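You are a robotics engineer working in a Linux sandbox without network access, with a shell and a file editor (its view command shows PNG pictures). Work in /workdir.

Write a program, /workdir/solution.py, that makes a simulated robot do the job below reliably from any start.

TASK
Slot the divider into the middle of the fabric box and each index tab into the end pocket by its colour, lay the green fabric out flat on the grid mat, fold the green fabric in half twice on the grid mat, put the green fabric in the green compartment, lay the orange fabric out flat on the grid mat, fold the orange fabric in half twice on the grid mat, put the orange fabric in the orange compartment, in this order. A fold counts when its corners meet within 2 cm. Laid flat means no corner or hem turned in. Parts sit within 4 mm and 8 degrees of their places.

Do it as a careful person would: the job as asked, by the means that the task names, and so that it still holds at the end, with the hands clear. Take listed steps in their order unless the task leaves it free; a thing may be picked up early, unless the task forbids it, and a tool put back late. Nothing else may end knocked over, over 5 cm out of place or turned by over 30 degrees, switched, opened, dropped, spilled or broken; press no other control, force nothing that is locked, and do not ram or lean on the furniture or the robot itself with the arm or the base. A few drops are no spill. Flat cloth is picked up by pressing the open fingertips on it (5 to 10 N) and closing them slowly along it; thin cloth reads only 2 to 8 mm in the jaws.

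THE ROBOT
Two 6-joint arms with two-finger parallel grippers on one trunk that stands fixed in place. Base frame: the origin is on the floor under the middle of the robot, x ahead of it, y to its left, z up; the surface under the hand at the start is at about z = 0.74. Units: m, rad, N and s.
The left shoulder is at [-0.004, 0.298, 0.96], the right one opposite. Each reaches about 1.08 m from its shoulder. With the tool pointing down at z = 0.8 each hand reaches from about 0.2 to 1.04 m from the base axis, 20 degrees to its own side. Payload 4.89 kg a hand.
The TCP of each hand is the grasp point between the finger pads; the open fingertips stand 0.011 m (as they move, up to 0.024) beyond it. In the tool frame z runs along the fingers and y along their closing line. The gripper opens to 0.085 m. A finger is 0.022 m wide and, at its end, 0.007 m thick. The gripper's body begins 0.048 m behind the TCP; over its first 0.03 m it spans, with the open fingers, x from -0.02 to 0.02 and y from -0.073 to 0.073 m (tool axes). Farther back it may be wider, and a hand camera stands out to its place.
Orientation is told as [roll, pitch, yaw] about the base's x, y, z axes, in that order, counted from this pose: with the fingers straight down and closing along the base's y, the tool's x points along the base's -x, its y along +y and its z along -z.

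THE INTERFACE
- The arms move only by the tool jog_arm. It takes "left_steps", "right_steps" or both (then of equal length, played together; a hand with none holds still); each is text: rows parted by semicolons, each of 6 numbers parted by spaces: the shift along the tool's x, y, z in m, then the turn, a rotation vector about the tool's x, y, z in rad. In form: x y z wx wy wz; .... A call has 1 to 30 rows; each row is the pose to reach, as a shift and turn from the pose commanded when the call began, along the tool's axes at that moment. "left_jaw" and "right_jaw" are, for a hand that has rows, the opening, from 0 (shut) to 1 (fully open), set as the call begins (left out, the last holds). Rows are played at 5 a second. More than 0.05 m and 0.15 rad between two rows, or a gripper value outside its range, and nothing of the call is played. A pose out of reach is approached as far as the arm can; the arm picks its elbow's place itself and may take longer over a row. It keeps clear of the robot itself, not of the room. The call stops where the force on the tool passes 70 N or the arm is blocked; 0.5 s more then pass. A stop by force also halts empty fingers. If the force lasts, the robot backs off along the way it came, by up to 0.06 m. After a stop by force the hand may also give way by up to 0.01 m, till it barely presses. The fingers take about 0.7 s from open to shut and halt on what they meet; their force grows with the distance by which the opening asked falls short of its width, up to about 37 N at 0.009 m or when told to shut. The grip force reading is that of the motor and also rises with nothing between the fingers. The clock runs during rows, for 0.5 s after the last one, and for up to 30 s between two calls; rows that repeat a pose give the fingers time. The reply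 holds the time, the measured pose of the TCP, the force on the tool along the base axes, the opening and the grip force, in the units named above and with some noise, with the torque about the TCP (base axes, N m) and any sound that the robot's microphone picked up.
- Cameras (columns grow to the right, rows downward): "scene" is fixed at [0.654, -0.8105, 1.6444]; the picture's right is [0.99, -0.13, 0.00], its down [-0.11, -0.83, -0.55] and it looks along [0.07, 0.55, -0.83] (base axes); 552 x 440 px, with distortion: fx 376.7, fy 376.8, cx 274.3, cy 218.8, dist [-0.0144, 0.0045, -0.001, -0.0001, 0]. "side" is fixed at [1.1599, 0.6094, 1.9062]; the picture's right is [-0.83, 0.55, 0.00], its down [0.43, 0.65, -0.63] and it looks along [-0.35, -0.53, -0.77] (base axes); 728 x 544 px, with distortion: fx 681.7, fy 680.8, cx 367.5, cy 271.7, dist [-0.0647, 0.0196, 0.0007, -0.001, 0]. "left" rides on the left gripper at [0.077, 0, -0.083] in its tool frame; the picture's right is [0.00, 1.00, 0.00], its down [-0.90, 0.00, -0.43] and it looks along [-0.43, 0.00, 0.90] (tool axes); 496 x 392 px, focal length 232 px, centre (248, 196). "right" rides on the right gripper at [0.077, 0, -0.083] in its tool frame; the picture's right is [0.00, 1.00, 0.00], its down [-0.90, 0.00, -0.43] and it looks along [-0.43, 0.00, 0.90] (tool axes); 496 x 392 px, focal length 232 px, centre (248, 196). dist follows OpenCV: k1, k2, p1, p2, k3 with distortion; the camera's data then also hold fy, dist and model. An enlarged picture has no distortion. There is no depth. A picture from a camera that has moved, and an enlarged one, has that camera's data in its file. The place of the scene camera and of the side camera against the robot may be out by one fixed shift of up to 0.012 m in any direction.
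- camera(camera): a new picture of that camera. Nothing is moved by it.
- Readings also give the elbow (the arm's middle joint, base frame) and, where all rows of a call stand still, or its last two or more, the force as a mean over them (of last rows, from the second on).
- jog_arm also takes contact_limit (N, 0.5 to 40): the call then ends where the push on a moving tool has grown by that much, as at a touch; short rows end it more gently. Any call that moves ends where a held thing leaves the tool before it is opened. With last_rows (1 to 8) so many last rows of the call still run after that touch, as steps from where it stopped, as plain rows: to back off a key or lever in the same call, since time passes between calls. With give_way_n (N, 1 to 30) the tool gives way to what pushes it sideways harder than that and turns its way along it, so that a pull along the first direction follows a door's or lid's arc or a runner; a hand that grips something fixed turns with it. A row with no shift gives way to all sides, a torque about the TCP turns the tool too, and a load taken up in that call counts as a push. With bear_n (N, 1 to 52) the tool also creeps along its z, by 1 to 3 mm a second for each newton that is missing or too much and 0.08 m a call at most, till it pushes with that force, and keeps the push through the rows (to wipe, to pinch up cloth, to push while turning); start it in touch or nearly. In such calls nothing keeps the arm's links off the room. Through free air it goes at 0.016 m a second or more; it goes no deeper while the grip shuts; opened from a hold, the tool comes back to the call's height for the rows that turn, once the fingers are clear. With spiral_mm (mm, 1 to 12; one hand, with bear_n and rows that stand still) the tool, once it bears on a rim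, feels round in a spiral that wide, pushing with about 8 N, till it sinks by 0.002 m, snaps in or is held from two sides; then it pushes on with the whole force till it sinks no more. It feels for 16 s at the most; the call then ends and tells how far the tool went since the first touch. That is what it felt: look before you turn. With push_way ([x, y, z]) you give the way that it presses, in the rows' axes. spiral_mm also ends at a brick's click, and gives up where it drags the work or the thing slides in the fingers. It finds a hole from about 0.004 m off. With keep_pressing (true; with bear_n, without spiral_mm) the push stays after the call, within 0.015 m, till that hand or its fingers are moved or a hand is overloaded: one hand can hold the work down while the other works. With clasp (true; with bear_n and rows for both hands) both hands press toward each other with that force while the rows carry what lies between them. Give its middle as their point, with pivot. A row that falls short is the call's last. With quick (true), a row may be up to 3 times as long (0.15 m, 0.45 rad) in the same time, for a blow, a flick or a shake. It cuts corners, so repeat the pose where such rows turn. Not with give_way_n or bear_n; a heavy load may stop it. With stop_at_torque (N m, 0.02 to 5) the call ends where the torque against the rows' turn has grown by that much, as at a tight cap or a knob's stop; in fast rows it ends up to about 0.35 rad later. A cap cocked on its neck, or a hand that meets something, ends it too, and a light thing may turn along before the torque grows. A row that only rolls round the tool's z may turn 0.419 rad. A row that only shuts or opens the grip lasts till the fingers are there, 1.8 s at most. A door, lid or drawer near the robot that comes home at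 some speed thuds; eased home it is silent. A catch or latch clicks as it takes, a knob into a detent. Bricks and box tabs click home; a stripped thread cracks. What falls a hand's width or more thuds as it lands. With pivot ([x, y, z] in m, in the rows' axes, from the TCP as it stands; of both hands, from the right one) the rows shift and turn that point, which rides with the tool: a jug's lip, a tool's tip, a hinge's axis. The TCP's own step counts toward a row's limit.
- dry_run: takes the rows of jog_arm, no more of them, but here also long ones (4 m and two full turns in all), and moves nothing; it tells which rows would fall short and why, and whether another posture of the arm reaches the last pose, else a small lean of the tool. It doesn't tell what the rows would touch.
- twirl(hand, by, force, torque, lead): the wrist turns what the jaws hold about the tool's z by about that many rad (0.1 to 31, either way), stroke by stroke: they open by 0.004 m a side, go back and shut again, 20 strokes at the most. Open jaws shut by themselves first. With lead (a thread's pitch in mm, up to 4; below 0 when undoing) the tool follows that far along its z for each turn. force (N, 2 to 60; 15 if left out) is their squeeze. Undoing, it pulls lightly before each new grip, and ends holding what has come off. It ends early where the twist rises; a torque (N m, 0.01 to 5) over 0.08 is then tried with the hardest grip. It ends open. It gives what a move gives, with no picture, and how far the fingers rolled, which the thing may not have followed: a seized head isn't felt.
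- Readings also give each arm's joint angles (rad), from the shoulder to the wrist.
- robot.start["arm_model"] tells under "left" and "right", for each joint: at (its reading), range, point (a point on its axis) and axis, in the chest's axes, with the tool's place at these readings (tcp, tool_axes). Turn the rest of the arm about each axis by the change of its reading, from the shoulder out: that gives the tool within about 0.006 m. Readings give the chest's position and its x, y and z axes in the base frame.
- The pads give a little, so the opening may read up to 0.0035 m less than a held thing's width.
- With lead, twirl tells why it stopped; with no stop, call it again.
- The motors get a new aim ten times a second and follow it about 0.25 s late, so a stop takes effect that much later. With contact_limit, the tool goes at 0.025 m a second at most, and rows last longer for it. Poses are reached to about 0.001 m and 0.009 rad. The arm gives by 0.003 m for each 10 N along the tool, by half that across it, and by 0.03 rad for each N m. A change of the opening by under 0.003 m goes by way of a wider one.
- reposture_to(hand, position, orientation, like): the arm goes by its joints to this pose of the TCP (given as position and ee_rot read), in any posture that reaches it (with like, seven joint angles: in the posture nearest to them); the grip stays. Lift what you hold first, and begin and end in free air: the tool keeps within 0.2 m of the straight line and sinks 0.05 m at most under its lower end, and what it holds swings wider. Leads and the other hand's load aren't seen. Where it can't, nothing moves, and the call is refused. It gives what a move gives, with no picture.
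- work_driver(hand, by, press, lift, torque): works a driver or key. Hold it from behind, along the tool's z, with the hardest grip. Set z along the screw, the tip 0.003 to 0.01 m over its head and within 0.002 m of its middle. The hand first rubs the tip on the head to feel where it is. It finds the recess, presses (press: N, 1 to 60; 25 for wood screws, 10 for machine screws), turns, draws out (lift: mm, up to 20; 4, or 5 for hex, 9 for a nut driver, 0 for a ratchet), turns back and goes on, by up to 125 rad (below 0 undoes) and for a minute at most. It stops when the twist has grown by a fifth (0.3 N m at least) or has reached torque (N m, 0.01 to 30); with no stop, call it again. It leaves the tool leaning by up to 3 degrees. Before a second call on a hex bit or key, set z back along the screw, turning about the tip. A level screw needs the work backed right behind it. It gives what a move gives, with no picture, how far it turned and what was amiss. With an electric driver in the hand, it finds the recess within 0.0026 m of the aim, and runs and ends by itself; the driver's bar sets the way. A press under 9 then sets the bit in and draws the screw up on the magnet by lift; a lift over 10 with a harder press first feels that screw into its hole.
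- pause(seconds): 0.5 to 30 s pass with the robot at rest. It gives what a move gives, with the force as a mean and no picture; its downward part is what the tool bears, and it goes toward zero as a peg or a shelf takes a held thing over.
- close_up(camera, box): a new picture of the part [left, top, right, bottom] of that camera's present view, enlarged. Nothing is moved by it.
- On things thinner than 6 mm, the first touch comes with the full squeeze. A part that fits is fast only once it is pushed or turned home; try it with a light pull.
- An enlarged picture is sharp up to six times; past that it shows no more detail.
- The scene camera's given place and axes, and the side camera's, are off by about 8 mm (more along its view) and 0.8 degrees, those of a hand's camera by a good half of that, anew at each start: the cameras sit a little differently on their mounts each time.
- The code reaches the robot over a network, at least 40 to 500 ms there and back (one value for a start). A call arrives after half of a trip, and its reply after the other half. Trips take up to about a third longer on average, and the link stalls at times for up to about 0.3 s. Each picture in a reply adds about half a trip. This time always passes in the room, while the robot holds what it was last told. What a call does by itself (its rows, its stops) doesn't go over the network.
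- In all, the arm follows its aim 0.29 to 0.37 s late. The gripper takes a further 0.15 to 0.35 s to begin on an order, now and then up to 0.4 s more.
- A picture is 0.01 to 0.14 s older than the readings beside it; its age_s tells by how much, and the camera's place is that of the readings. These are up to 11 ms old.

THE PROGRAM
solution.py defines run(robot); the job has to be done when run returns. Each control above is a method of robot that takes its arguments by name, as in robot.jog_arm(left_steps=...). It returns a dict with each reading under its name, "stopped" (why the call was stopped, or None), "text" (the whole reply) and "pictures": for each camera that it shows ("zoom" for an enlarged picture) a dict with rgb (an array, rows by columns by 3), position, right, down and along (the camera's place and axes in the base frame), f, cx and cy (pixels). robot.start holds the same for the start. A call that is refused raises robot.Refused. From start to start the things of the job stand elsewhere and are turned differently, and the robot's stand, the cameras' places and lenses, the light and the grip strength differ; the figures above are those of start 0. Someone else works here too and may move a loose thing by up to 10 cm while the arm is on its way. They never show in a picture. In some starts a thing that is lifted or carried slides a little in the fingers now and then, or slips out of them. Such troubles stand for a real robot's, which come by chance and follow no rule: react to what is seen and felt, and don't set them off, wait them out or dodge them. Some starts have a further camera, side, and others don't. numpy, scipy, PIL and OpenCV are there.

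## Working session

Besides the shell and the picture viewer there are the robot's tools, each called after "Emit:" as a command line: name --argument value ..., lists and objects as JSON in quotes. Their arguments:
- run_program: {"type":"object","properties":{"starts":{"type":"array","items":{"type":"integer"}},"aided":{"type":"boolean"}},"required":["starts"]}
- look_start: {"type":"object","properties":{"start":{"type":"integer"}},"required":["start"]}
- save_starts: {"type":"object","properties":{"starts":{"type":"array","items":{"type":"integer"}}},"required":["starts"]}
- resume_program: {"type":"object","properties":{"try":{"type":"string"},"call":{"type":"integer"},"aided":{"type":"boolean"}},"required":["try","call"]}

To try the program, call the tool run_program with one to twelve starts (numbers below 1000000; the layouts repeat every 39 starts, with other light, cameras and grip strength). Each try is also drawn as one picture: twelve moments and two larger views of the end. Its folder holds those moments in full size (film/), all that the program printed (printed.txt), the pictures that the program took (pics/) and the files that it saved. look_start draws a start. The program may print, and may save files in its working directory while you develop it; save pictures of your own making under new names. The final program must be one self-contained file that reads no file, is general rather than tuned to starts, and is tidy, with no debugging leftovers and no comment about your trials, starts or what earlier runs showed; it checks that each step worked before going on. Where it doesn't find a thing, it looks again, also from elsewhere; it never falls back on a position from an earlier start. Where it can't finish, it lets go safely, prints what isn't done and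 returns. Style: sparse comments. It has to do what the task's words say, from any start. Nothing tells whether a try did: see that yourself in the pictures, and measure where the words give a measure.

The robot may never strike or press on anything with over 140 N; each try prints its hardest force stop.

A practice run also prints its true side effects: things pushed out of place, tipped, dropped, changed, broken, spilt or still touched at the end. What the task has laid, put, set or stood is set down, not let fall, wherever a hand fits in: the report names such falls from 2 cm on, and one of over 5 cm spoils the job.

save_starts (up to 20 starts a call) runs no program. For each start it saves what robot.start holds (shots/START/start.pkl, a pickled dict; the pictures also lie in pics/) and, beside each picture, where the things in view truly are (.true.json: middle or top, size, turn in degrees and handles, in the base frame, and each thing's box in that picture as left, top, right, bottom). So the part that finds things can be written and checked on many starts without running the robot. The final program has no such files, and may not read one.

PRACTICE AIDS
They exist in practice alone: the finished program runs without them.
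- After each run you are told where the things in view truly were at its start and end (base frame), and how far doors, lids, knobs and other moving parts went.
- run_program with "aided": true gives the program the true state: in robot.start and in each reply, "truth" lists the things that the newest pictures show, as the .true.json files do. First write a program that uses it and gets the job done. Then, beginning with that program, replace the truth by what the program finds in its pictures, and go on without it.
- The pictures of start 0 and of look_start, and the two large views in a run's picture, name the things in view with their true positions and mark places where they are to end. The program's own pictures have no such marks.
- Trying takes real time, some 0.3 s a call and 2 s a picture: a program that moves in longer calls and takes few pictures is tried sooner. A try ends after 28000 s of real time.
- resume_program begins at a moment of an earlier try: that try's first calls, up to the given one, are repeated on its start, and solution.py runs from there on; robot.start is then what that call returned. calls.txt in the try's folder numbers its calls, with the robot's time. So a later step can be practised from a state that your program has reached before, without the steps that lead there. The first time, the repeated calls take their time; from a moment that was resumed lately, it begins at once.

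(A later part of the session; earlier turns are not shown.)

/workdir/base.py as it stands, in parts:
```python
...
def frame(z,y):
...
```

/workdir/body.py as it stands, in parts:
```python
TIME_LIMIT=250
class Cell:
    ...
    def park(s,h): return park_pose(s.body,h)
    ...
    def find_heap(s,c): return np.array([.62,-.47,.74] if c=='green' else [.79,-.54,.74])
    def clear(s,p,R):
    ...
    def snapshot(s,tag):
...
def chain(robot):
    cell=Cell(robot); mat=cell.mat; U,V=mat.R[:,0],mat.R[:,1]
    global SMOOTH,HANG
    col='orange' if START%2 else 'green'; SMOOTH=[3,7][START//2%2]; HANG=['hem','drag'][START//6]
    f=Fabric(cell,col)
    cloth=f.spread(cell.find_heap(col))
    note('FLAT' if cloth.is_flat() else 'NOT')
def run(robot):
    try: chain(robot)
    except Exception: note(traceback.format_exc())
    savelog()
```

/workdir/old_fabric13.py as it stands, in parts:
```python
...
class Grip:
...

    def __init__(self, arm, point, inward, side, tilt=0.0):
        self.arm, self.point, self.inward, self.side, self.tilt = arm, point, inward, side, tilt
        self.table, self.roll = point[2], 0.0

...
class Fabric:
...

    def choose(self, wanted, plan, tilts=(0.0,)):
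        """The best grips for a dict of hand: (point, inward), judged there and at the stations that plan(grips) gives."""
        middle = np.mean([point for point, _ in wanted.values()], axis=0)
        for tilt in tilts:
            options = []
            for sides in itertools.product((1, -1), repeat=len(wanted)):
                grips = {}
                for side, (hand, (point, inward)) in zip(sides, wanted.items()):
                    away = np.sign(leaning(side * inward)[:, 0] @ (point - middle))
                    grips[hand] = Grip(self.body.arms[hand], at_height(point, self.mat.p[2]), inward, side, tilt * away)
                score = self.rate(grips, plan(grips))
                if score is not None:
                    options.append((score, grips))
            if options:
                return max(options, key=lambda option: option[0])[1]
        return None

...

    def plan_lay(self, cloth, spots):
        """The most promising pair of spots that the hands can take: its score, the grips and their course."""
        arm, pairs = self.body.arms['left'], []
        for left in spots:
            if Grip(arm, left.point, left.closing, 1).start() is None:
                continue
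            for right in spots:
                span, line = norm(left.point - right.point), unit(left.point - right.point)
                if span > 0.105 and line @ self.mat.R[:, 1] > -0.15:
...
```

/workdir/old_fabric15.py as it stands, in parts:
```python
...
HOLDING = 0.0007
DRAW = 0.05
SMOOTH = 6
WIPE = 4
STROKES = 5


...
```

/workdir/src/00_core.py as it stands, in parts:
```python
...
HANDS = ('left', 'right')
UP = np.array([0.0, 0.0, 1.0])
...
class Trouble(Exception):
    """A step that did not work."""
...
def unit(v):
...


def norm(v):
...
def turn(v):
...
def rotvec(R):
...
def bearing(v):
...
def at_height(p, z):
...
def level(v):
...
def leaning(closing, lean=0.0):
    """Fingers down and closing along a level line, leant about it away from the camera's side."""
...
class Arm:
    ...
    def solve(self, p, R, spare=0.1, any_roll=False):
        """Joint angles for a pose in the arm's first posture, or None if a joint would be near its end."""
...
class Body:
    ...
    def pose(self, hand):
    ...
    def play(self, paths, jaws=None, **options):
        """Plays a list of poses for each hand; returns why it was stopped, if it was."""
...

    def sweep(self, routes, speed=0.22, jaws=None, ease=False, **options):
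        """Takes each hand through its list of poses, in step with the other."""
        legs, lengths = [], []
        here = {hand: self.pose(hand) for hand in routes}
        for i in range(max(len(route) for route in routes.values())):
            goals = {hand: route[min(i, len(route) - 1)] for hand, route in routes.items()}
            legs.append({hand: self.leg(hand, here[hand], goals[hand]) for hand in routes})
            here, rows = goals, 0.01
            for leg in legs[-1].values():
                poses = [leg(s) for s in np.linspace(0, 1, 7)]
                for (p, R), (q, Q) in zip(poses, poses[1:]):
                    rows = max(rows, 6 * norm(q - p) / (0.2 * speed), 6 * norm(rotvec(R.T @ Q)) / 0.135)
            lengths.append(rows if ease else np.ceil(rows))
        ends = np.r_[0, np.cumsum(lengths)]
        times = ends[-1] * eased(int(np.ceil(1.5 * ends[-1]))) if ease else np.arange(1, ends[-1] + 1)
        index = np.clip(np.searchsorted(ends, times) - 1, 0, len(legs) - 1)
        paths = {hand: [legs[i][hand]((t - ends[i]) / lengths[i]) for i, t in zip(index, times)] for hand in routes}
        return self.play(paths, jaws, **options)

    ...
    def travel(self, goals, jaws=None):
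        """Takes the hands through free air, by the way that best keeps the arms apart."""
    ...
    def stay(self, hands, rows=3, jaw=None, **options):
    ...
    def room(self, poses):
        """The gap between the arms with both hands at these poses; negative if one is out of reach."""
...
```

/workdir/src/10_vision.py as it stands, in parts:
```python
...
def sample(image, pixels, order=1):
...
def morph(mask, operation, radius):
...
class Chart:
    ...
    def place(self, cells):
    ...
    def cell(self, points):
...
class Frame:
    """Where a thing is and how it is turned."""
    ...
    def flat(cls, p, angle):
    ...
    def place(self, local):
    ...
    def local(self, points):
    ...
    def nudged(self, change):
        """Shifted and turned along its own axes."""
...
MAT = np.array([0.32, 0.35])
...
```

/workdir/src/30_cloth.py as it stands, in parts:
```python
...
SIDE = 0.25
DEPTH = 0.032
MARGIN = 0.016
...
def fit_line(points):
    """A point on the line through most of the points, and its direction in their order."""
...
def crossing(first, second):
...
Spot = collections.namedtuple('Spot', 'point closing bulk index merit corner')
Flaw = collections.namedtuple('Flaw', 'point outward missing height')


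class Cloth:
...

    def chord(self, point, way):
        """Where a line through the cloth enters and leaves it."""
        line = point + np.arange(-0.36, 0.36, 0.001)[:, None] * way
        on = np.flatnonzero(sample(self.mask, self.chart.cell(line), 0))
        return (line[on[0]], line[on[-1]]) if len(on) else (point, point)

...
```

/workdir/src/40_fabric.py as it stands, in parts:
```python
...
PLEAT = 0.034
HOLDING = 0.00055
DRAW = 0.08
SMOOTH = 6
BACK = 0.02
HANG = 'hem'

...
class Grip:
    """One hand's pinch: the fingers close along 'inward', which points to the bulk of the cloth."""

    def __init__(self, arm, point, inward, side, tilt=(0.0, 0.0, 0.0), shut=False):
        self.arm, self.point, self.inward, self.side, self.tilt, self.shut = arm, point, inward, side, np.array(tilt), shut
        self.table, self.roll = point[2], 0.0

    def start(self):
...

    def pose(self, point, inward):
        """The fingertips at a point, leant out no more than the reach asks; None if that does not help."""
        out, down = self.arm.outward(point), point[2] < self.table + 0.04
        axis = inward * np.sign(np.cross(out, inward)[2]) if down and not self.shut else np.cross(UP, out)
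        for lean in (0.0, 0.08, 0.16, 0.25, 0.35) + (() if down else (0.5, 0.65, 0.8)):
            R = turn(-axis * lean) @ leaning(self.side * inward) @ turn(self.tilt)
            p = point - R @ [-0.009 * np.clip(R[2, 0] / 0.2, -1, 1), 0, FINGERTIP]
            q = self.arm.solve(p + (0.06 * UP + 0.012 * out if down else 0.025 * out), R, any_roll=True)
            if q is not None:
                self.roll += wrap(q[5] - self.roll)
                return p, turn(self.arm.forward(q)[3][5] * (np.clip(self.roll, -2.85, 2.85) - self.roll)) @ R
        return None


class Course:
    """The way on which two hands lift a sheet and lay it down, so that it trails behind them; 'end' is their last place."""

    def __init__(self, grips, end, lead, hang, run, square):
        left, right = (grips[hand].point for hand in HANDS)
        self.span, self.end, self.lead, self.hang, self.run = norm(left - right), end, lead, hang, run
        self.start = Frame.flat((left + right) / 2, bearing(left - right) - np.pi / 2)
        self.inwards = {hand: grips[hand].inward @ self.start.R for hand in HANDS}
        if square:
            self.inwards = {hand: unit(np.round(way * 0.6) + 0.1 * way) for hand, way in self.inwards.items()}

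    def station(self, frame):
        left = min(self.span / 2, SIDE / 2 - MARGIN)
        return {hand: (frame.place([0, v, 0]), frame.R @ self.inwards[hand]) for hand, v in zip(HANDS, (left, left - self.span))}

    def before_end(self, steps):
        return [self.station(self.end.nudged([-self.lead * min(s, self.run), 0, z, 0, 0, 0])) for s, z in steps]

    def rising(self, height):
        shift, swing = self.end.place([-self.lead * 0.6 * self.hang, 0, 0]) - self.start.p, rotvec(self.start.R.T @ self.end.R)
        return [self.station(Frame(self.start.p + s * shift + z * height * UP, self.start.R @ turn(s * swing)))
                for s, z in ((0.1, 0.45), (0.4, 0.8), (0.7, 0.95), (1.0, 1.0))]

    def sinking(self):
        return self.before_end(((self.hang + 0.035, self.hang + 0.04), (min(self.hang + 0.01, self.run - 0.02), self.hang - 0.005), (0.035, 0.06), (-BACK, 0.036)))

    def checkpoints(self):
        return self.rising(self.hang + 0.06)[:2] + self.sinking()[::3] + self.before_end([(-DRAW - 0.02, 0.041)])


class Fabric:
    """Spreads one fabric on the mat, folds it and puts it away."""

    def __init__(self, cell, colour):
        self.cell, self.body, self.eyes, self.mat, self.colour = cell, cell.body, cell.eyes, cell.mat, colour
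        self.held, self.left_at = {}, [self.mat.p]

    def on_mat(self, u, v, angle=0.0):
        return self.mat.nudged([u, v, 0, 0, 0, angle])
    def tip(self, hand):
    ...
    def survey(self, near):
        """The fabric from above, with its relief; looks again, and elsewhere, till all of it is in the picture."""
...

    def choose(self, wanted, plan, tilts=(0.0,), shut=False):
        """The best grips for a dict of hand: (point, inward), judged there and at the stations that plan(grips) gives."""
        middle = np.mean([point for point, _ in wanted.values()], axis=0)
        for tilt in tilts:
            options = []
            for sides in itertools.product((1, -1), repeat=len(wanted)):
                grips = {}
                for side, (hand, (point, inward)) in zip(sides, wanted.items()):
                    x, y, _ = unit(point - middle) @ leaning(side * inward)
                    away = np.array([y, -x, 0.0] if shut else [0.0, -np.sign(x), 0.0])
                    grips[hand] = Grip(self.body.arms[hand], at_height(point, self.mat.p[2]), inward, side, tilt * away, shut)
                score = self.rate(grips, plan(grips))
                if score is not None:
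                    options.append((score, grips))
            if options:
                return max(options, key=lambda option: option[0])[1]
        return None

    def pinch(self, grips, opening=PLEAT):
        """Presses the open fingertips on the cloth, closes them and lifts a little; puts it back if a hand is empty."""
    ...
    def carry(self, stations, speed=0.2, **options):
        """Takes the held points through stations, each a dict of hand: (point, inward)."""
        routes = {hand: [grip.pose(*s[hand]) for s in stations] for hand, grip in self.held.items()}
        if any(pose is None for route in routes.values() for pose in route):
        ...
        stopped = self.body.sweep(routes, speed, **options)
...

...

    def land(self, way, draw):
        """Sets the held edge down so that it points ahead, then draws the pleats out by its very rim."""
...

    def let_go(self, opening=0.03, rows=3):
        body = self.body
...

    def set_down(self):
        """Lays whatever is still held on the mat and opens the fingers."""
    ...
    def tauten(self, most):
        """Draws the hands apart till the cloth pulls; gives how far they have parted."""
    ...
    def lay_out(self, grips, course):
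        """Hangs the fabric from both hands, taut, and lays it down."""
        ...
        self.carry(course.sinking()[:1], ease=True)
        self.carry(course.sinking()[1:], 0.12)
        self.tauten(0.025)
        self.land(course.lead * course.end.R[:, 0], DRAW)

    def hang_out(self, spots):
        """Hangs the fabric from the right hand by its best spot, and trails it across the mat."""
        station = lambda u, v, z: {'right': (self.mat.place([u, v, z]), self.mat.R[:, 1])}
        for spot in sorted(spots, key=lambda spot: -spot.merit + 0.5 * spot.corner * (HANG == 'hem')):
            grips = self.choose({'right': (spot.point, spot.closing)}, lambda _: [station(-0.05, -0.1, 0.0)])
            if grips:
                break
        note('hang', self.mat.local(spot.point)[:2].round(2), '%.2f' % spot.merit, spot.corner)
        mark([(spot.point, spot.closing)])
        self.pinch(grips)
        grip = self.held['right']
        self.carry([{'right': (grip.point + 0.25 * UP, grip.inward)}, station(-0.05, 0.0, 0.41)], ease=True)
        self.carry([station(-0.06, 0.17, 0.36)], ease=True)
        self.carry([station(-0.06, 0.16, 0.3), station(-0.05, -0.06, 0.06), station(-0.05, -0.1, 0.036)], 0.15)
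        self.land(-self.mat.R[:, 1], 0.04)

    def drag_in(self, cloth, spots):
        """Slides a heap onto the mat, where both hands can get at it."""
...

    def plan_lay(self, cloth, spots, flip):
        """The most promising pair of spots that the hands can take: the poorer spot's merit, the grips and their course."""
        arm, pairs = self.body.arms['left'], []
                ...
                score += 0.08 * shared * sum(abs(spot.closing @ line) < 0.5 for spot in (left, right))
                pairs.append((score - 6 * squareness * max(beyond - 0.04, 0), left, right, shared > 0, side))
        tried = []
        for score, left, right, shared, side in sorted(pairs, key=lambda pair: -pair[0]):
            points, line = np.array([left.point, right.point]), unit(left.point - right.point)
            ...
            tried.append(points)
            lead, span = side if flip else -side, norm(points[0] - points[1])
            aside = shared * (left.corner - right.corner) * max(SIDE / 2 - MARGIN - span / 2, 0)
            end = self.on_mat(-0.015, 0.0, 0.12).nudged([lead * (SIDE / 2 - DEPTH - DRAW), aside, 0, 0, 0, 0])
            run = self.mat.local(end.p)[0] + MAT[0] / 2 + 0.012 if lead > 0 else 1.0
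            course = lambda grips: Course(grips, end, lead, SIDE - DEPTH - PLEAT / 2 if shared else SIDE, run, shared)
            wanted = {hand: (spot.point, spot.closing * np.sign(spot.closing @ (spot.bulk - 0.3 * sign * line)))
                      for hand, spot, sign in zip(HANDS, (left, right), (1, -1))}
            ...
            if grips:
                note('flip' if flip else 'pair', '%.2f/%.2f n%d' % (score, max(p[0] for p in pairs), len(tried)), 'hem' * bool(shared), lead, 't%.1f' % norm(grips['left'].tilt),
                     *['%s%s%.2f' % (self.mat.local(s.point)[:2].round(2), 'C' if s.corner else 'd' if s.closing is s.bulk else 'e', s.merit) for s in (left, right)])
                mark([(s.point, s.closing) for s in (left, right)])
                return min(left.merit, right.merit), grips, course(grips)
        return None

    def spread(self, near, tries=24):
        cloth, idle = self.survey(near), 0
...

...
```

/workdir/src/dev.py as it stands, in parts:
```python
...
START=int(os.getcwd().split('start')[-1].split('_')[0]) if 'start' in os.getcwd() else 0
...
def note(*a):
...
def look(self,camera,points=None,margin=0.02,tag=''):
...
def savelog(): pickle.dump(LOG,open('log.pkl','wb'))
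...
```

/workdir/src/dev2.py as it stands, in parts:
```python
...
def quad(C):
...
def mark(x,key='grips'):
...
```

```bash
cd /workdir && cp src/40_fabric.py old_fabric16.py && cp src/30_cloth.py old_cloth16.py && python3 - <<'E'
import re
p='src/30_cloth.py'; s=open(p).read()
a=s.index("    def chord(self")
s=s[:a]+'''    def quad(self):
        """The corners of the four straight sides that fit the outline, and how far it strays from them."""
        points = cv2.boxPoints(cv2.minAreaRect(self.edge[:, :2].astype(np.float32)))
        points = np.column_stack([points, np.full(4, self.edge[0, 2])])
        lines = []
        for a, b in zip(points, np.roll(points, -1, 0)):
            off = np.abs(np.cross(self.edge - a, unit(b - a))[:, 2])
            share = (self.edge - a) @ (b - a) / norm(b - a) ** 2
            side = self.edge[(off < 0.035) & (np.abs(share - 0.5) < 0.5 - 0.1)]
            lines.append(fit_line(side if len(side) > 20 else np.array([a, b])))
        points = np.array([crossing(a, b) for a, b in zip(lines, lines[1:] + lines[:1])])
        stray = np.min([np.abs(np.cross(self.edge - p, along)[:, 2]) for p, along in lines], axis=0).max()
        return points, max(stray, np.linalg.norm(self.edge[:, None] - points, axis=2).min(0).max() - 0.003)

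    def peak(self):
        """How high the cloth stands at the most, specks aside."""
        inside = sample(morph(self.mask, cv2.MORPH_ERODE, 4), self.chart.cell(self.map.points), 0)
        return np.percentile(self.height[inside], 99.5)

    def misfit(self, length, width):
        """How much the shortest side lacks and the longest has in excess, against a rectangle, and how ragged they are."""
        points, stray = self.quad()
        sides = np.linalg.norm(points - np.roll(points, 1, 0), axis=1)
        excess = sides - np.tile([length, width] if sides[::2].sum() > sides[1::2].sum() else [width, length], 2)
        return -excess.min(), excess.max(), stray

    def is_flat(self):
        short, long, stray = self.misfit(SIDE, SIDE)
        return self.seen.all() and short < 0.014 and long < 0.015 and stray < 0.008 and self.peak() < 0.012

    def is_folded(self, length, width):
        short, long, stray = self.misfit(length, width)
        return self.seen.all() and short < 0.02 and long < 0.012 and stray < 0.012
'''
s=s.replace("0.5 - 0.1)]","0.4)]").replace("Flaw = collections.namedtuple('Flaw', 'point outward missing height')\n","")
open(p,'w').write(s)

p='src/40_fabric.py'; s=open(p).read()
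s=s.replace("DRAW = 0.08\nSMOOTH = 6\nBACK = 0.02\nHANG = 'hem'","DRAW = 0.05\nSMOOTH = 6\nBACK = 0.012\nROCK = 0.14\nHANG = 'hem'")
s=s.replace("def pose(self, point, inward):","def pose(self, point, inward, spare=1.0):")
s=s.replace("q = self.arm.solve(p + (0.06 * UP + 0.012 * out if down else 0.025 * out), R, any_roll=True)","q = self.arm.solve(p + spare * (0.06 * UP + 0.012 * out if down else 0.025 * out), R, any_roll=True)")
s=s.replace(" if down and not self.shut else"," if down else").replace("tilt=(0.0, 0.0, 0.0), shut=False):","tilt=0.0):")
s=s.replace("self.side, self.tilt, self.shut = arm, point, inward, side, np.array(tilt), shut","self.side, self.tilt = arm, point, inward, side, tilt").replace("@ turn(self.tilt)","@ turn([0.0, self.tilt, 0.0])")
a=s.index("class Course:"); b=s.index("class Fabric:")
s=s[:a]+'''class Course:
    """The way on which two hands lift a sheet and lay it down, so that it trails behind them; 'end' is their last place."""

    def __init__(self, grips, end, lead, hang, square):
        left, right = (grips[hand].point for hand in HANDS)
        self.span, self.end, self.lead, self.hang = norm(left - right), end, lead, hang
        self.start = Frame.flat((left + right) / 2, bearing(left - right) - np.pi / 2)
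        self.inwards = {hand: grips[hand].inward @ self.start.R for hand in HANDS}
        if square:
            self.inwards = {hand: unit(np.round(way * 0.6) + 0.1 * way) for hand, way in self.inwards.items()}

    def station(self, frame):
        left = min(self.span / 2, SIDE / 2 - MARGIN)
        return {hand: (frame.place([0, v, 0]), frame.R @ self.inwards[hand]) for hand, v in zip(HANDS, (left, left - self.span))}

    def before_end(self, *steps):
        return [self.station(self.end.nudged([-self.lead * s, 0, z, 0, 0, 0])) for s, z in steps]

    def rising(self, height):
        shift, swing = self.end.place([-self.lead * 0.6 * self.hang, 0, 0]) - self.start.p, rotvec(self.start.R.T @ self.end.R)
        return [self.station(Frame(self.start.p + s * shift + z * height * UP, self.start.R @ turn(s * swing)))
                for s, z in ((0.1, 0.45), (0.4, 0.8), (0.7, 0.95), (1.0, 1.0))]

    def sinking(self):
        hang = self.hang
        return self.before_end((1.15 * hang + 0.035, hang + 0.03), (1.15 * hang + 0.01, hang - 0.01), (0.5 * hang, 0.55 * hang), (0.03, 0.042))

    def checkpoints(self):
        return self.rising(self.hang + 0.06)[:2] + self.sinking()[::3] + self.before_end((-BACK, 0.003))


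'''+s[b:]
s=s.replace("def choose(self, wanted, plan, tilts=(0.0,), shut=False):","def choose(self, wanted, plan, tilts=(0.0,)):")
s=s.replace('''                    x, y, _ = unit(point - middle) @ leaning(side * inward)
                    away = np.array([y, -x, 0.0] if shut else [0.0, -np.sign(x), 0.0])
                    grips[hand] = Grip(self.body.arms[hand], at_height(point, self.mat.p[2]), inward, side, tilt * away, shut)
''','''                    away = -np.sign((point - middle) @ leaning(side * inward)[:, 0])
                    grips[hand] = Grip(self.body.arms[hand], at_height(point, self.mat.p[2]), inward, side, tilt * away)
''')
s=s.replace("routes = {hand: [grip.pose(*s[hand]) for s in stations] for hand, grip in self.held.items()}","routes = {hand: [grip.pose(*s[hand]) or grip.pose(*s[hand], 0.0) for s in stations] for hand, grip in self.held.items()}")
a=s.index("    def land(self"); b=s.index("    def let_go(self")
s=s[:a]+'''    def rocked(self, hand, opening):
        """The hand's pose with the outer fingertip where it is and the inner one lifted, and the way outward."""
        p, R = self.body.pose(hand)
        outward = -self.held[hand].side * R[:, 1]
        pivot = self.tip(hand) + outward * (opening / 2 + 0.005)
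        rock = turn(unit(np.cross(UP, outward)) * (ROCK + outward[2]))
        return (pivot + rock @ (p - pivot), rock @ R), level(outward)

    def land(self, way):
        """Sets the held edge down so that it points ahead, then draws the pleats out with the outer fingers."""
        body, opening = self.body, PLEAT + 0.004
        body.sweep({hand: [(body.pose(hand)[0] - way * BACK - 0.023 * UP, body.pose(hand)[1])] for hand in self.held}, 0.1)
        body.stay(self.held, 3, bear_n=7)
        rocked = {hand: self.rocked(hand, opening) for hand in self.held}
        for draw in (DRAW, 0.6 * DRAW, 0.3 * DRAW):
            ends = {hand: (p + draw * (outward + way) / 2, R) for hand, ((p, R), outward) in rocked.items()}
            if all(body.arms[hand].solve(*end) is not None and self.cell.clear(*end) for hand, end in ends.items()) \\
                    and (len(ends) == 1 or body.room(ends) > 0.005):
                paths = {hand: [body.pose(hand)] * 4 + body.line(hand, body.pose(hand), rocked[hand][0], 4)
                         + body.line(hand, rocked[hand][0], ends[hand], 6) for hand in ends}
                body.play(paths, dict.fromkeys(paths, opening), bear_n=SMOOTH)
                note('draw', draw)
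                self.peek('drawn')
                break
        else:
            note('no draw')
            body.stay(self.held, 5, opening, bear_n=7)
        self.let_go(opening, 0)

'''+s[b:]
s=s.replace('''        self.carry(course.sinking()[1:], 0.12)
        self.tauten(0.025)
        self.land(course.lead * course.end.R[:, 0], DRAW)
''','''        self.carry(course.sinking()[1:] + course.before_end((-BACK, 0.026)), 0.14)
        self.tauten(0.025)
        self.land(course.lead * course.end.R[:, 0])
''')
a=s.index("    def hang_out(self"); b=s.index("    def plan_lay(self")
s=s[:a]+'''    def hang_out(self, spots):
        """Hangs the fabric from the right hand by its best spot, and trails it across the mat."""
        station = lambda u, v, z: {'right': (self.mat.place([u, v, z]), self.mat.R[:, 1])}
        for spot in sorted(spots, key=lambda spot: -spot.merit):
            grips = self.choose({'right': (spot.point, spot.closing)}, lambda _: [station(-0.05, -0.1, 0.0)])
            if grips:
                break
        note('hang', self.mat.local(spot.point)[:2].round(2), '%.2f' % spot.merit, spot.corner)
        mark([(spot.point, spot.closing)])
        self.pinch(grips)
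        grip = self.held['right']
        self.carry([{'right': (grip.point + 0.25 * UP, grip.inward)}, station(-0.05, 0.0, 0.38)], ease=True)
        self.carry([station(-0.06, 0.17, 0.34)], ease=True)
        self.carry([station(-0.06, 0.16, 0.28), station(-0.05, -0.06, 0.06), station(-0.05, -0.11, 0.026)], 0.15)
        self.land(-self.mat.R[:, 1])

'''+s[b:]
s=s.replace("def plan_lay(self, cloth, spots, flip):","def plan_lay(self, cloth, spots):").replace("The most promising pair of spots that the hands can take: the poorer spot's merit, the grips and their course.","The grips and the course for the most promising pair of spots that the hands can take.")
s=s.replace("left, right, shared > 0, side))","left, right, shared > 0, -side if beyond < 0.06 else -1.0))").replace("for score, left, right, shared, side in sorted","for score, left, right, shared, lead in sorted")
s=s.replace("lead, span = side if flip else -side, norm(points[0] - points[1])","span = norm(points[0] - points[1])")
s=s.replace('''            end = self.on_mat(-0.015, 0.0, 0.12).nudged([lead * (SIDE / 2 - DEPTH - DRAW), aside, 0, 0, 0, 0])
            run = self.mat.local(end.p)[0] + MAT[0] / 2 + 0.012 if lead > 0 else 1.0
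            course = lambda grips: Course(grips, end, lead, SIDE - DEPTH - PLEAT / 2 if shared else SIDE, run, shared)
''','''            end = self.on_mat(-0.01, 0.0, 0.12).nudged([lead * (SIDE / 2 - DEPTH - DRAW), aside, 0, 0, 0, 0])
            course = lambda grips: Course(grips, end, lead, SIDE - (DEPTH + PLEAT / 2 if shared else DEPTH), shared)
''')
s=s.replace("note('flip' if flip else 'pair',","note('pair',").replace("'t%.1f' % norm(grips['left'].tilt)","'t%.1f' % abs(grips['left'].tilt)").replace("return min(left.merit, right.merit), grips, course(grips)","return grips, course(grips)")
a=s.index("    def spread(self")
s=s[:a]+'''    def spread(self, cloth, tries=24):
        idle = 0
        for k in range(tries + 1):
            note('cloth %.4f' % cloth.area, ['%s %.2f %.0f' % (self.mat.local(c.tip)[:2].round(2), c.merit, 1000 * c.missing) for c in cloth.corners])
            if cloth.area > 0.045:
                note('misfit', (np.r_[cloth.misfit(SIDE, SIDE), cloth.peak()] * 1000).round(), 'FLAT' * bool(cloth.is_flat()))
            if cloth.is_flat():
                return cloth
            if k == tries or self.body.now['time'] > TIME_LIMIT:
                raise Trouble('the %s fabric does not lie flat' % self.colour)
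            used = lambda spot: any(norm(spot.point - point) < 0.05 for point in self.left_at)
            spots = [spot._replace(merit=spot.merit - 0.1 * used(spot) + self.cell.chance.uniform(0, 0.05)) for spot in cloth.spots()]
            plan = self.plan_lay(cloth, spots) if idle < 3 else None
            self.diag = cloth.area > 0.038
            try:
                if plan:
                    self.lay_out(*plan)
                else:
                    if HANG == 'far' and k == 0:
                        best = max(spots, key=lambda spot: spot.merit)
                        spots = [spot._replace(merit=spot.merit + 5 * norm(spot.point - best.point)) for spot in spots]
                    self.hang_out(spots)
            except Trouble as trouble:
                note(trouble)
                self.set_down()
            before, cloth = cloth, self.survey(self.mat.place([-0.02, 0.0, 0.0]) if self.mat.local(self.left_at[0])[1] > -0.2 else cloth.middle)
            idle = 0 if not plan or cloth.area > 0.047 else idle + (cloth.area < before.area + 0.003)

    def halve(self, corners, end, lead):
        """Lifts the fabric by the line that halves its first side, so that the halves hang together, and lays them down as one."""
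        ends = np.array([corners[0] + corners[1], corners[2] + corners[3]]) / 2
        along = (corners[1] - corners[0] + corners[2] - corners[3]) / 2
        hang, across = (norm(along) - PLEAT) / 2, unit(ends[0] - ends[1])
        points = [ends[0] - 0.014 * across, ends[1] + 0.014 * across][::int(np.sign(across @ end.R[:, 1]))]
        course = lambda grips: Course(grips, end.nudged([lead * (hang - PLEAT / 2) / 2, 0, 0, 0, 0, 0]), lead, hang, True)
        grips = self.choose({hand: (point, unit(along)) for hand, point in zip(HANDS, points)},
                            lambda grips: course(grips).checkpoints(), (0.0, 0.2, 0.38))
        mark([(point, unit(along)) for point in points])
        self.pinch(grips)
        course = course(grips)
        course.span += 0.003
        self.carry([course.station(course.start.nudged([0, 0, hang + 0.025, 0, 0, 0]))], 0.12)
        self.carry(course.sinking()[:1], ease=True)
        self.carry(course.sinking()[1:] + course.before_end((0.0, 0.006)), 0.1)
        self.let_go()

    def fold(self, cloth):
        """Folds the flat fabric twice; gives the packet and the direction in which its spine lies."""
        for end, lead, width in ((self.on_mat(-0.02, 0.02, -0.7), -1, SIDE), (self.on_mat(-0.05, 0.03, 0.85), 1, SIDE / 2)):
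            corners = cloth.quad()[0]
            along = self.mat.R[:, 0] if lead < 0 else end.R[:, 0]
            corners = max((np.roll(corners, k, 0) for k in (0, 1)), key=lambda c: abs((c[1] - c[0]) @ along))
            self.halve(corners, end, lead)
            cloth = self.survey(end.p)
            note('fold', (np.r_[cloth.misfit(width, SIDE / 2), cloth.peak()] * 1000).round(), cloth.is_folded(width, SIDE / 2))
        return cloth, end.R[:, 0]

    def stow(self, packet, way, floor):
        """Lifts the packet by its spine and lays it on a floor, trailing it along that frame's second axis."""
        corners = packet.quad()[0]
        sides = (corners + np.roll(corners, 1, 0)) / 2
        spine = max(sides, key=lambda point: point @ way)
        inward = unit(sides.mean(0) - spine)
        station = lambda s, z: {'left': (floor.place([0, s, z]), -floor.R[:, 1])}
        self.body.travel({'right': self.cell.park('right')})
        mark([(spine + 0.012 * inward, inward)])
        self.pinch(self.choose({'left': (spine + 0.012 * inward, inward)}, lambda _: [station(-0.06, 0.2)]), 0.036)
        grip = self.held['left']
        self.carry([{'left': (grip.point + z * UP + s * inward, inward)} for s, z in ((0.02, 0.06), (0.05, 0.19))] + [station(-0.06, 0.2)], ease=True)
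        self.cell.snapshot('packet')
        self.carry([station(s, z) for s, z in ((-0.062, 0.112), (-0.045, 0.09), (0.025, 0.035), (0.047, 0.008))], 0.08)
        self.let_go(0.022)

    def peek(self, tag):
        if self.diag:
            for hand in self.held:
                self.eyes.look(hand, [self.tip(hand)], 0.06, tag=tag)
'''
open(p,'w').write(s)
p='src/00_core.py'; s=open(p).read()
s=s.replace('''    def sweep(self, routes''','''    def line(self, hand, start, goal, rows):
        leg = self.leg(hand, start, goal)
        return [leg(s) for s in np.arange(1, rows + 1) / rows]

    def sweep(self, routes''')
open(p,'w').write(s)
s=open('body.py').read()
a=s.index("    global SMOOTH")
s=s[:a]+'''    global SMOOTH,HANG
    col='orange' if START%2 else 'green'; SMOOTH=[4,7][START//2%2]; HANG=['best','far'][START//6]
    f=Fabric(cell,col)
    cloth=f.spread(f.survey(cell.find_heap(col)))
    packet,way=f.fold(cloth)
    floor=Frame.flat([.719,.069,.746] if col=='green' else [.891,.042,.746],np.radians(-9))
    f.stow(packet,way,floor)
    b,e=cell.body,cell.eyes
    peek(b,e,'left',floor.p,-UP+0.35*b.arms['left'].outward(floor.p),0.33,0.11,'stowed')
    note('DONE')
def run(robot):
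    try: chain(robot)
    except Exception: note(traceback.format_exc())
    savelog()
'''
s=s.replace("TIME_LIMIT=250","TIME_LIMIT=330")
open('body.py','w').write(s)
E
sh mk.sh; cat tools/fake.py tools/fakerun.py; cat tools/brief.py
```

```text
"""Kinematics-only stand-in, to catch plain coding errors before a real try."""
from lib import *
class Fake:
    class Refused(Exception): pass
    def __init__(s,n=0):
        s.start=start(n); s.r=dict(s.start); s._n=0; s.b=Body(s); s.mount=Eyes(s.b).mounts; s.scenes=[]; s.k=0; s.minroom=1
    def jog_arm(s,**k):
        s._n+=1; s.r=dict(s.r); n=0; s.b.now=s.r; allp={h:[s.b.pose(h)] for h in HANDS}
        for h in HANDS:
            if h+'_steps' not in k: continue
            rows=np.array([r.split() for r in k[h+'_steps'].split(';')],float); n=len(rows); assert n<=30
            s.b.now=s.r; p,R=s.b.pose(h); last=(p,R); lq=s.b.joints(h)
            for r in rows:
                P,Q=p+R@r[:3],R@turn(r[3:]); m=3 if k.get('quick') else 1
                assert norm(P-last[0])<=.05*m and norm(rotvec(last[1].T@Q))<=.15*m,(h,'step',norm(P-last[0]),norm(rotvec(last[1].T@Q)))
                q=s.b.arms[h].solve(P,Q,spare=0.0)
                if q is None: print('  UNREACHABLE',s._n,h,P)
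                else:
                    if np.abs(q-lq)[:5].max()>.8: print('  JUMP',s._n,h,lq,q)
                    lq=q; pts=s.b.arms[h].forward(q)[2]
                    if pts[3:,2].min()<.87: print('  LOW WRIST',s._n,h,pts[3:].round(2).tolist())
                last=(P,Q); allp[h].append(last)
            s.r[h+'_position']=[round(float(x),5) for x in P]; s.r[h+'_ee_rot']=[round(float(x),5) for x in Rotation.from_matrix(Q@TOOL_DOWN).as_euler('xyz')]; s.r[h+'_joint angles']=list(np.insert(lq,2,0))
            if h+'_jaw' in k:
                if k[h+'_jaw']>0 and s.r[h+'_gripper_width']<.003: s.pending=True
                s.r[h+'_gripper_width']=max(k[h+'_jaw']*.085,.002)
        rm=[s.b.room({h:allp[h][min(i,len(allp[h])-1)] for h in HANDS}) for i in range(0,n+1,2)]; rm=[x for x in rm if x>-1]
        if rm and min(rm)<0.015: print('  ROOM',s._n,round(min(rm),3))
        if getattr(s,'pending',0): s.k+=1; s.pending=False
        s.r['time']+=n/5+.8; return s.r
    def pause(s,seconds): s._n+=1; s.r['time']+=seconds+.5; return s.r
    def camera(s,camera): return s.close_up(camera,None)
    def close_up(s,camera,box):
        s._n+=1; pic=dict(s.start['pictures'][camera]); s.b.now=s.r
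        if camera in HANDS:
            F=Frame(*s.b.pose(camera)).holding(s.mount[camera]); pic.update(position=F.p,right=F.R[:,0],down=F.R[:,1],along=F.R[:,2])
        v=View(pic); px=np.stack(np.meshgrid(np.arange(v.size[0]),np.arange(v.size[1])),-1); M=Frame.flat([.725,-.226,.74],np.radians(-9))
        l=M.local(v.on_plane(px,.74)); im=np.full(pic['rgb'].shape,150,np.uint8)
        im[(np.abs(l[...,0])<.16)&(np.abs(l[...,1])<.175)]=(70,105,150)
        if s.scenes and s._n>6:
            u,w,a,hu,hv,cut=s.scenes[min(s.k+(camera=='left' and s.r['right_gripper_width']<.003),len(s.scenes)-1)]; c=Frame.flat([u,w,0],a).local(l)
            m=(np.abs(c[...,0])<hu)&(np.abs(c[...,1])<hv)&(c[...,0]+c[...,1]>-cut)
            im[m]=(70,120,70) if s.green else (170,95,55); im[m&((c[...,0]+hu)%.018>.009)&((c[...,0]+hu)%.018<.014)&(c[...,0]<hu-.008)]=150
        pic['rgb']=cv2.GaussianBlur(im,(0,0),.6); return dict(pictures={camera:pic})
import sys,os; sys.path.insert(0,'/workdir/tools')
from fake import *
os.makedirs('/tmp/fk',exist_ok=True); os.chdir('/tmp/fk')
for n in map(int,sys.argv[1:]):
    if os.path.exists('notes.txt'): os.remove('notes.txt')
    G={}; exec(compile(open('/workdir/solution.py').read(),'sol','exec'),G); G['START']=n
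    f=Fake(n); f.green=n%2==0
    f.scenes=[(-.06,-.26,1,.05,.05,1) if f.green else (.1,-.33,-1.3,.05,.05,1),(-.03,-.02,.78 if n%4<2 else 2.36,.125,.125,0),(-.02,.02,.12 if n%3 else 1.7,.125,.125,.1),(0,0,0,.125,.125,1),(-.02,.02,-.7,.063,.125,1),(-.04,.05,.85,.063,.063,1)]
    G['run'](f); print(os.popen("grep -v -E 'pinched|pull' notes.txt | cut -c1-200").read())
import sys,re,glob
run=sys.argv[1]
for s in sys.argv[2:] or sorted((d.split('start')[-1] for d in glob.glob(f'/workdir/runs/{run}_start*')),key=int):
    t=open(f'/workdir/runs/{run}_start{s}/notes.txt').read()
    t=re.sub(r'np\.float64\(([^)]*)\)',r'\1',t)
    out=[]
    for l in t.split('\n'):
        m=re.match(r'\[(\d+) (\d+) \d+\] (.*)',l)
        if not m:
            if l.strip(): out.append(l.strip()[:150])
            continue
        x=m[3]
        if x.startswith('pinched'): x='P'+','.join('%s%.1f/%.0f'%(h[0],1000*float(w),float(g)) for h,w,g in re.findall(r"'(\w+)', ([-\d.e]+), ([-\d.e]+)",x))
        elif x.startswith('cloth'): x='\n  [%s] '%m[2]+x[7:11]+' '+' '.join('%s/%s'%(c[0][1:],c[1]) for c in re.findall(r'\] ([\d.]+) (\d+)',x))
        elif x.startswith('mat'): x=x[:36]
        elif x.startswith(('corner','lay_out','stretch_out')): continue
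        x=re.sub(r'(\d\.\d{3})\d+',r'\1',x); x=re.sub(r'(?<!\d)0\.',r'.',x).replace(', ',',')
        out.append(x[:110])
    print('==',s,'|'.join(out))
```

```bash
cd /workdir && sed -i 's/(0,0,0,.125,.125,1),(-.02,.02,-.7/(0,0,.1,.112,.125,1),(0,0,.15,.125,.125,1),(-.02,.02,-.7/' tools/fakerun.py && time python3 tools/fakerun.py 0 7 2>&1 | tail -80
```

```text
[12 17 2] cloth 0.0101 ['[ 0.01 -0.24] 0.96 0', '[-0.05 -0.33] 0.95 1', '[-0.13 -0.28] 0.95 0', '[-0.07 -0.19] 0.94 1']
[12 17 2] hang [-0.09 -0.28] 1.02 True
[16 26 2] closed 2.0
[24 48 3] draw 0.05
[31 54 4] cloth 0.0313 ['[-0.03  0.16] 0.91 3']
[31 54 5] pair 2.64/2.64 n1 hem 1.0 t0.0 [-0.04  0.12]C0.97 [ 0.13 -0.01]C0.67
[35 64 5] closed 2.0 2.0
[39 78 5] taut 0.348 0.144 -0.6
[42 85 5] taut 0.367 0.024 -0.6
[44 88 5] no draw
[52 97 7] cloth 0.0510 ['[-0.13 -0.12] 0.95 1', '[-0.16  0.13] 0.94 1', '[0.09 0.16] 0.93 0']
[52 97 7] misfit [32. 10. 53.  3.] 
[52 97 9] pair 3.03/3.03 n1 hem -1.0 t0.0 [-0.12  0.11]C1.01 [-0.1 -0.1]C1.01
[56 105 9] closed 2.0 2.0
[60 119 9] taut 0.340 0.144 -0.6
[63 127 9] taut 0.368 0.024 -0.6
[66 133 9] draw 0.05
[75 140 11] cloth 0.0558 ['[-0.12  0.11] 0.95 0', '[-0.1  -0.13] 0.93 1', '[0.1  0.14] 0.93 1', '[ 0.12 -0.11] 0.92 0']
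[75 140 11] misfit [28. -1.  1.  2.] 
[75 140 13] pair 2.99/2.99 n1 hem -1.0 t0.0 [-0.09  0.1 ]C0.97 [-0.07 -0.11]C1.01
[79 148 13] closed 2.0 2.0
[83 162 13] taut 0.341 0.144 -0.6
[86 169 13] taut 0.369 0.024 -0.6
[89 176 13] draw 0.05
[98 183 15] cloth 0.0622 ['[-0.1  -0.14] 0.96 1', '[-0.14  0.1 ] 0.95 0', '[0.1  0.14] 0.94 0', '[ 0.14 -0.1 ] 0.92 0']
[98 183 15] misfit [ 2. -1.  1.  2.] FLAT
[102 191 15] closed 2.0 2.0
[114 211 17] fold [1. 2. 2. 2.] True
[118 220 17] closed 2.0 2.0
[130 238 19] fold [-1.  2.  2.  5.] True
[135 248 19] closed 2.0
[143 262 19] DONE

[12 17 2] cloth 0.0098 ['[ 0.07 -0.39] 0.92 1', '[ 0.04 -0.29] 0.92 0', '[ 0.13 -0.27] 0.85 1', '[ 0.16 -0.36] 0.84 0']
[12 17 2] hang [ 0.11 -0.29] 1.33 True
[16 26 2] closed 2.0
[23 46 2] draw 0.05
[30 52 3] cloth 0.0310 ['[-0.21 -0.02] 0.95 1']
[30 52 4] pair 2.36/2.36 n1 hem -1.0 t0.0 [-0.17 -0.01]C0.99 [-0.05 -0.16]e0.54
[34 60 4] closed 2.0 2.0
[38 75 5] taut 0.339 0.168 0.0
[41 83 5] taut 0.366 0.024 0.0
[44 89 5] draw 0.05
[51 96 6] cloth 0.0510 ['[-0.16  0.13] 0.95 1', '[0.09 0.16] 0.92 1', '[ 0.12 -0.09] 0.91 1']
[51 96 6] misfit [32. 10. 55.  3.] 
[51 96 8] pair 2.99/2.99 n1 hem 1.0 t0.2 [-0.14  0.1 ]C1.02 [0.07 0.12]C0.96
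[55 103 8] closed 2.0 2.0
[59 118 9] taut 0.331 0.144 0.0
[62 126 9] taut 0.350 0.024 0.0
[65 132 9] draw 0.03
[74 139 10] cloth 0.0555 ['[-0.12  0.11] 0.95 0', '[-0.1  -0.13] 0.94 1', '[0.1  0.13] 0.93 1', '[ 0.12 -0.11] 0.93 0']
[74 139 10] misfit [28. -2.  2.  2.] 
[74 139 12] pair 3.01/3.01 n1 hem -1.0 t0.0 [-0.09  0.1 ]C1.02 [-0.07 -0.11]C0.97
[78 148 12] closed 2.0 2.0
[82 161 13] taut 0.341 0.144 0.0
[85 169 13] taut 0.369 0.024 0.0
[88 175 13] draw 0.05
[97 182 15] cloth 0.0621 ['[-0.14  0.1 ] 0.95 0', '[-0.1  -0.14] 0.95 0', '[0.1  0.14] 0.93 0', '[ 0.14 -0.1 ] 0.92 1']
[97 182 15] misfit [ 2. -1.  2.  2.] FLAT
[101 190 15] closed 2.0 2.0
[113 210 17] fold [2. 0. 1. 1.] True
[117 219 17] closed 2.0 2.0
[129 238 18] fold [1. 0. 1. 3.] True
[134 248 18] closed 2.0
[142 261 19] DONE

real	0m40.120s
user	0m39.084s
sys	0m0.972s
```

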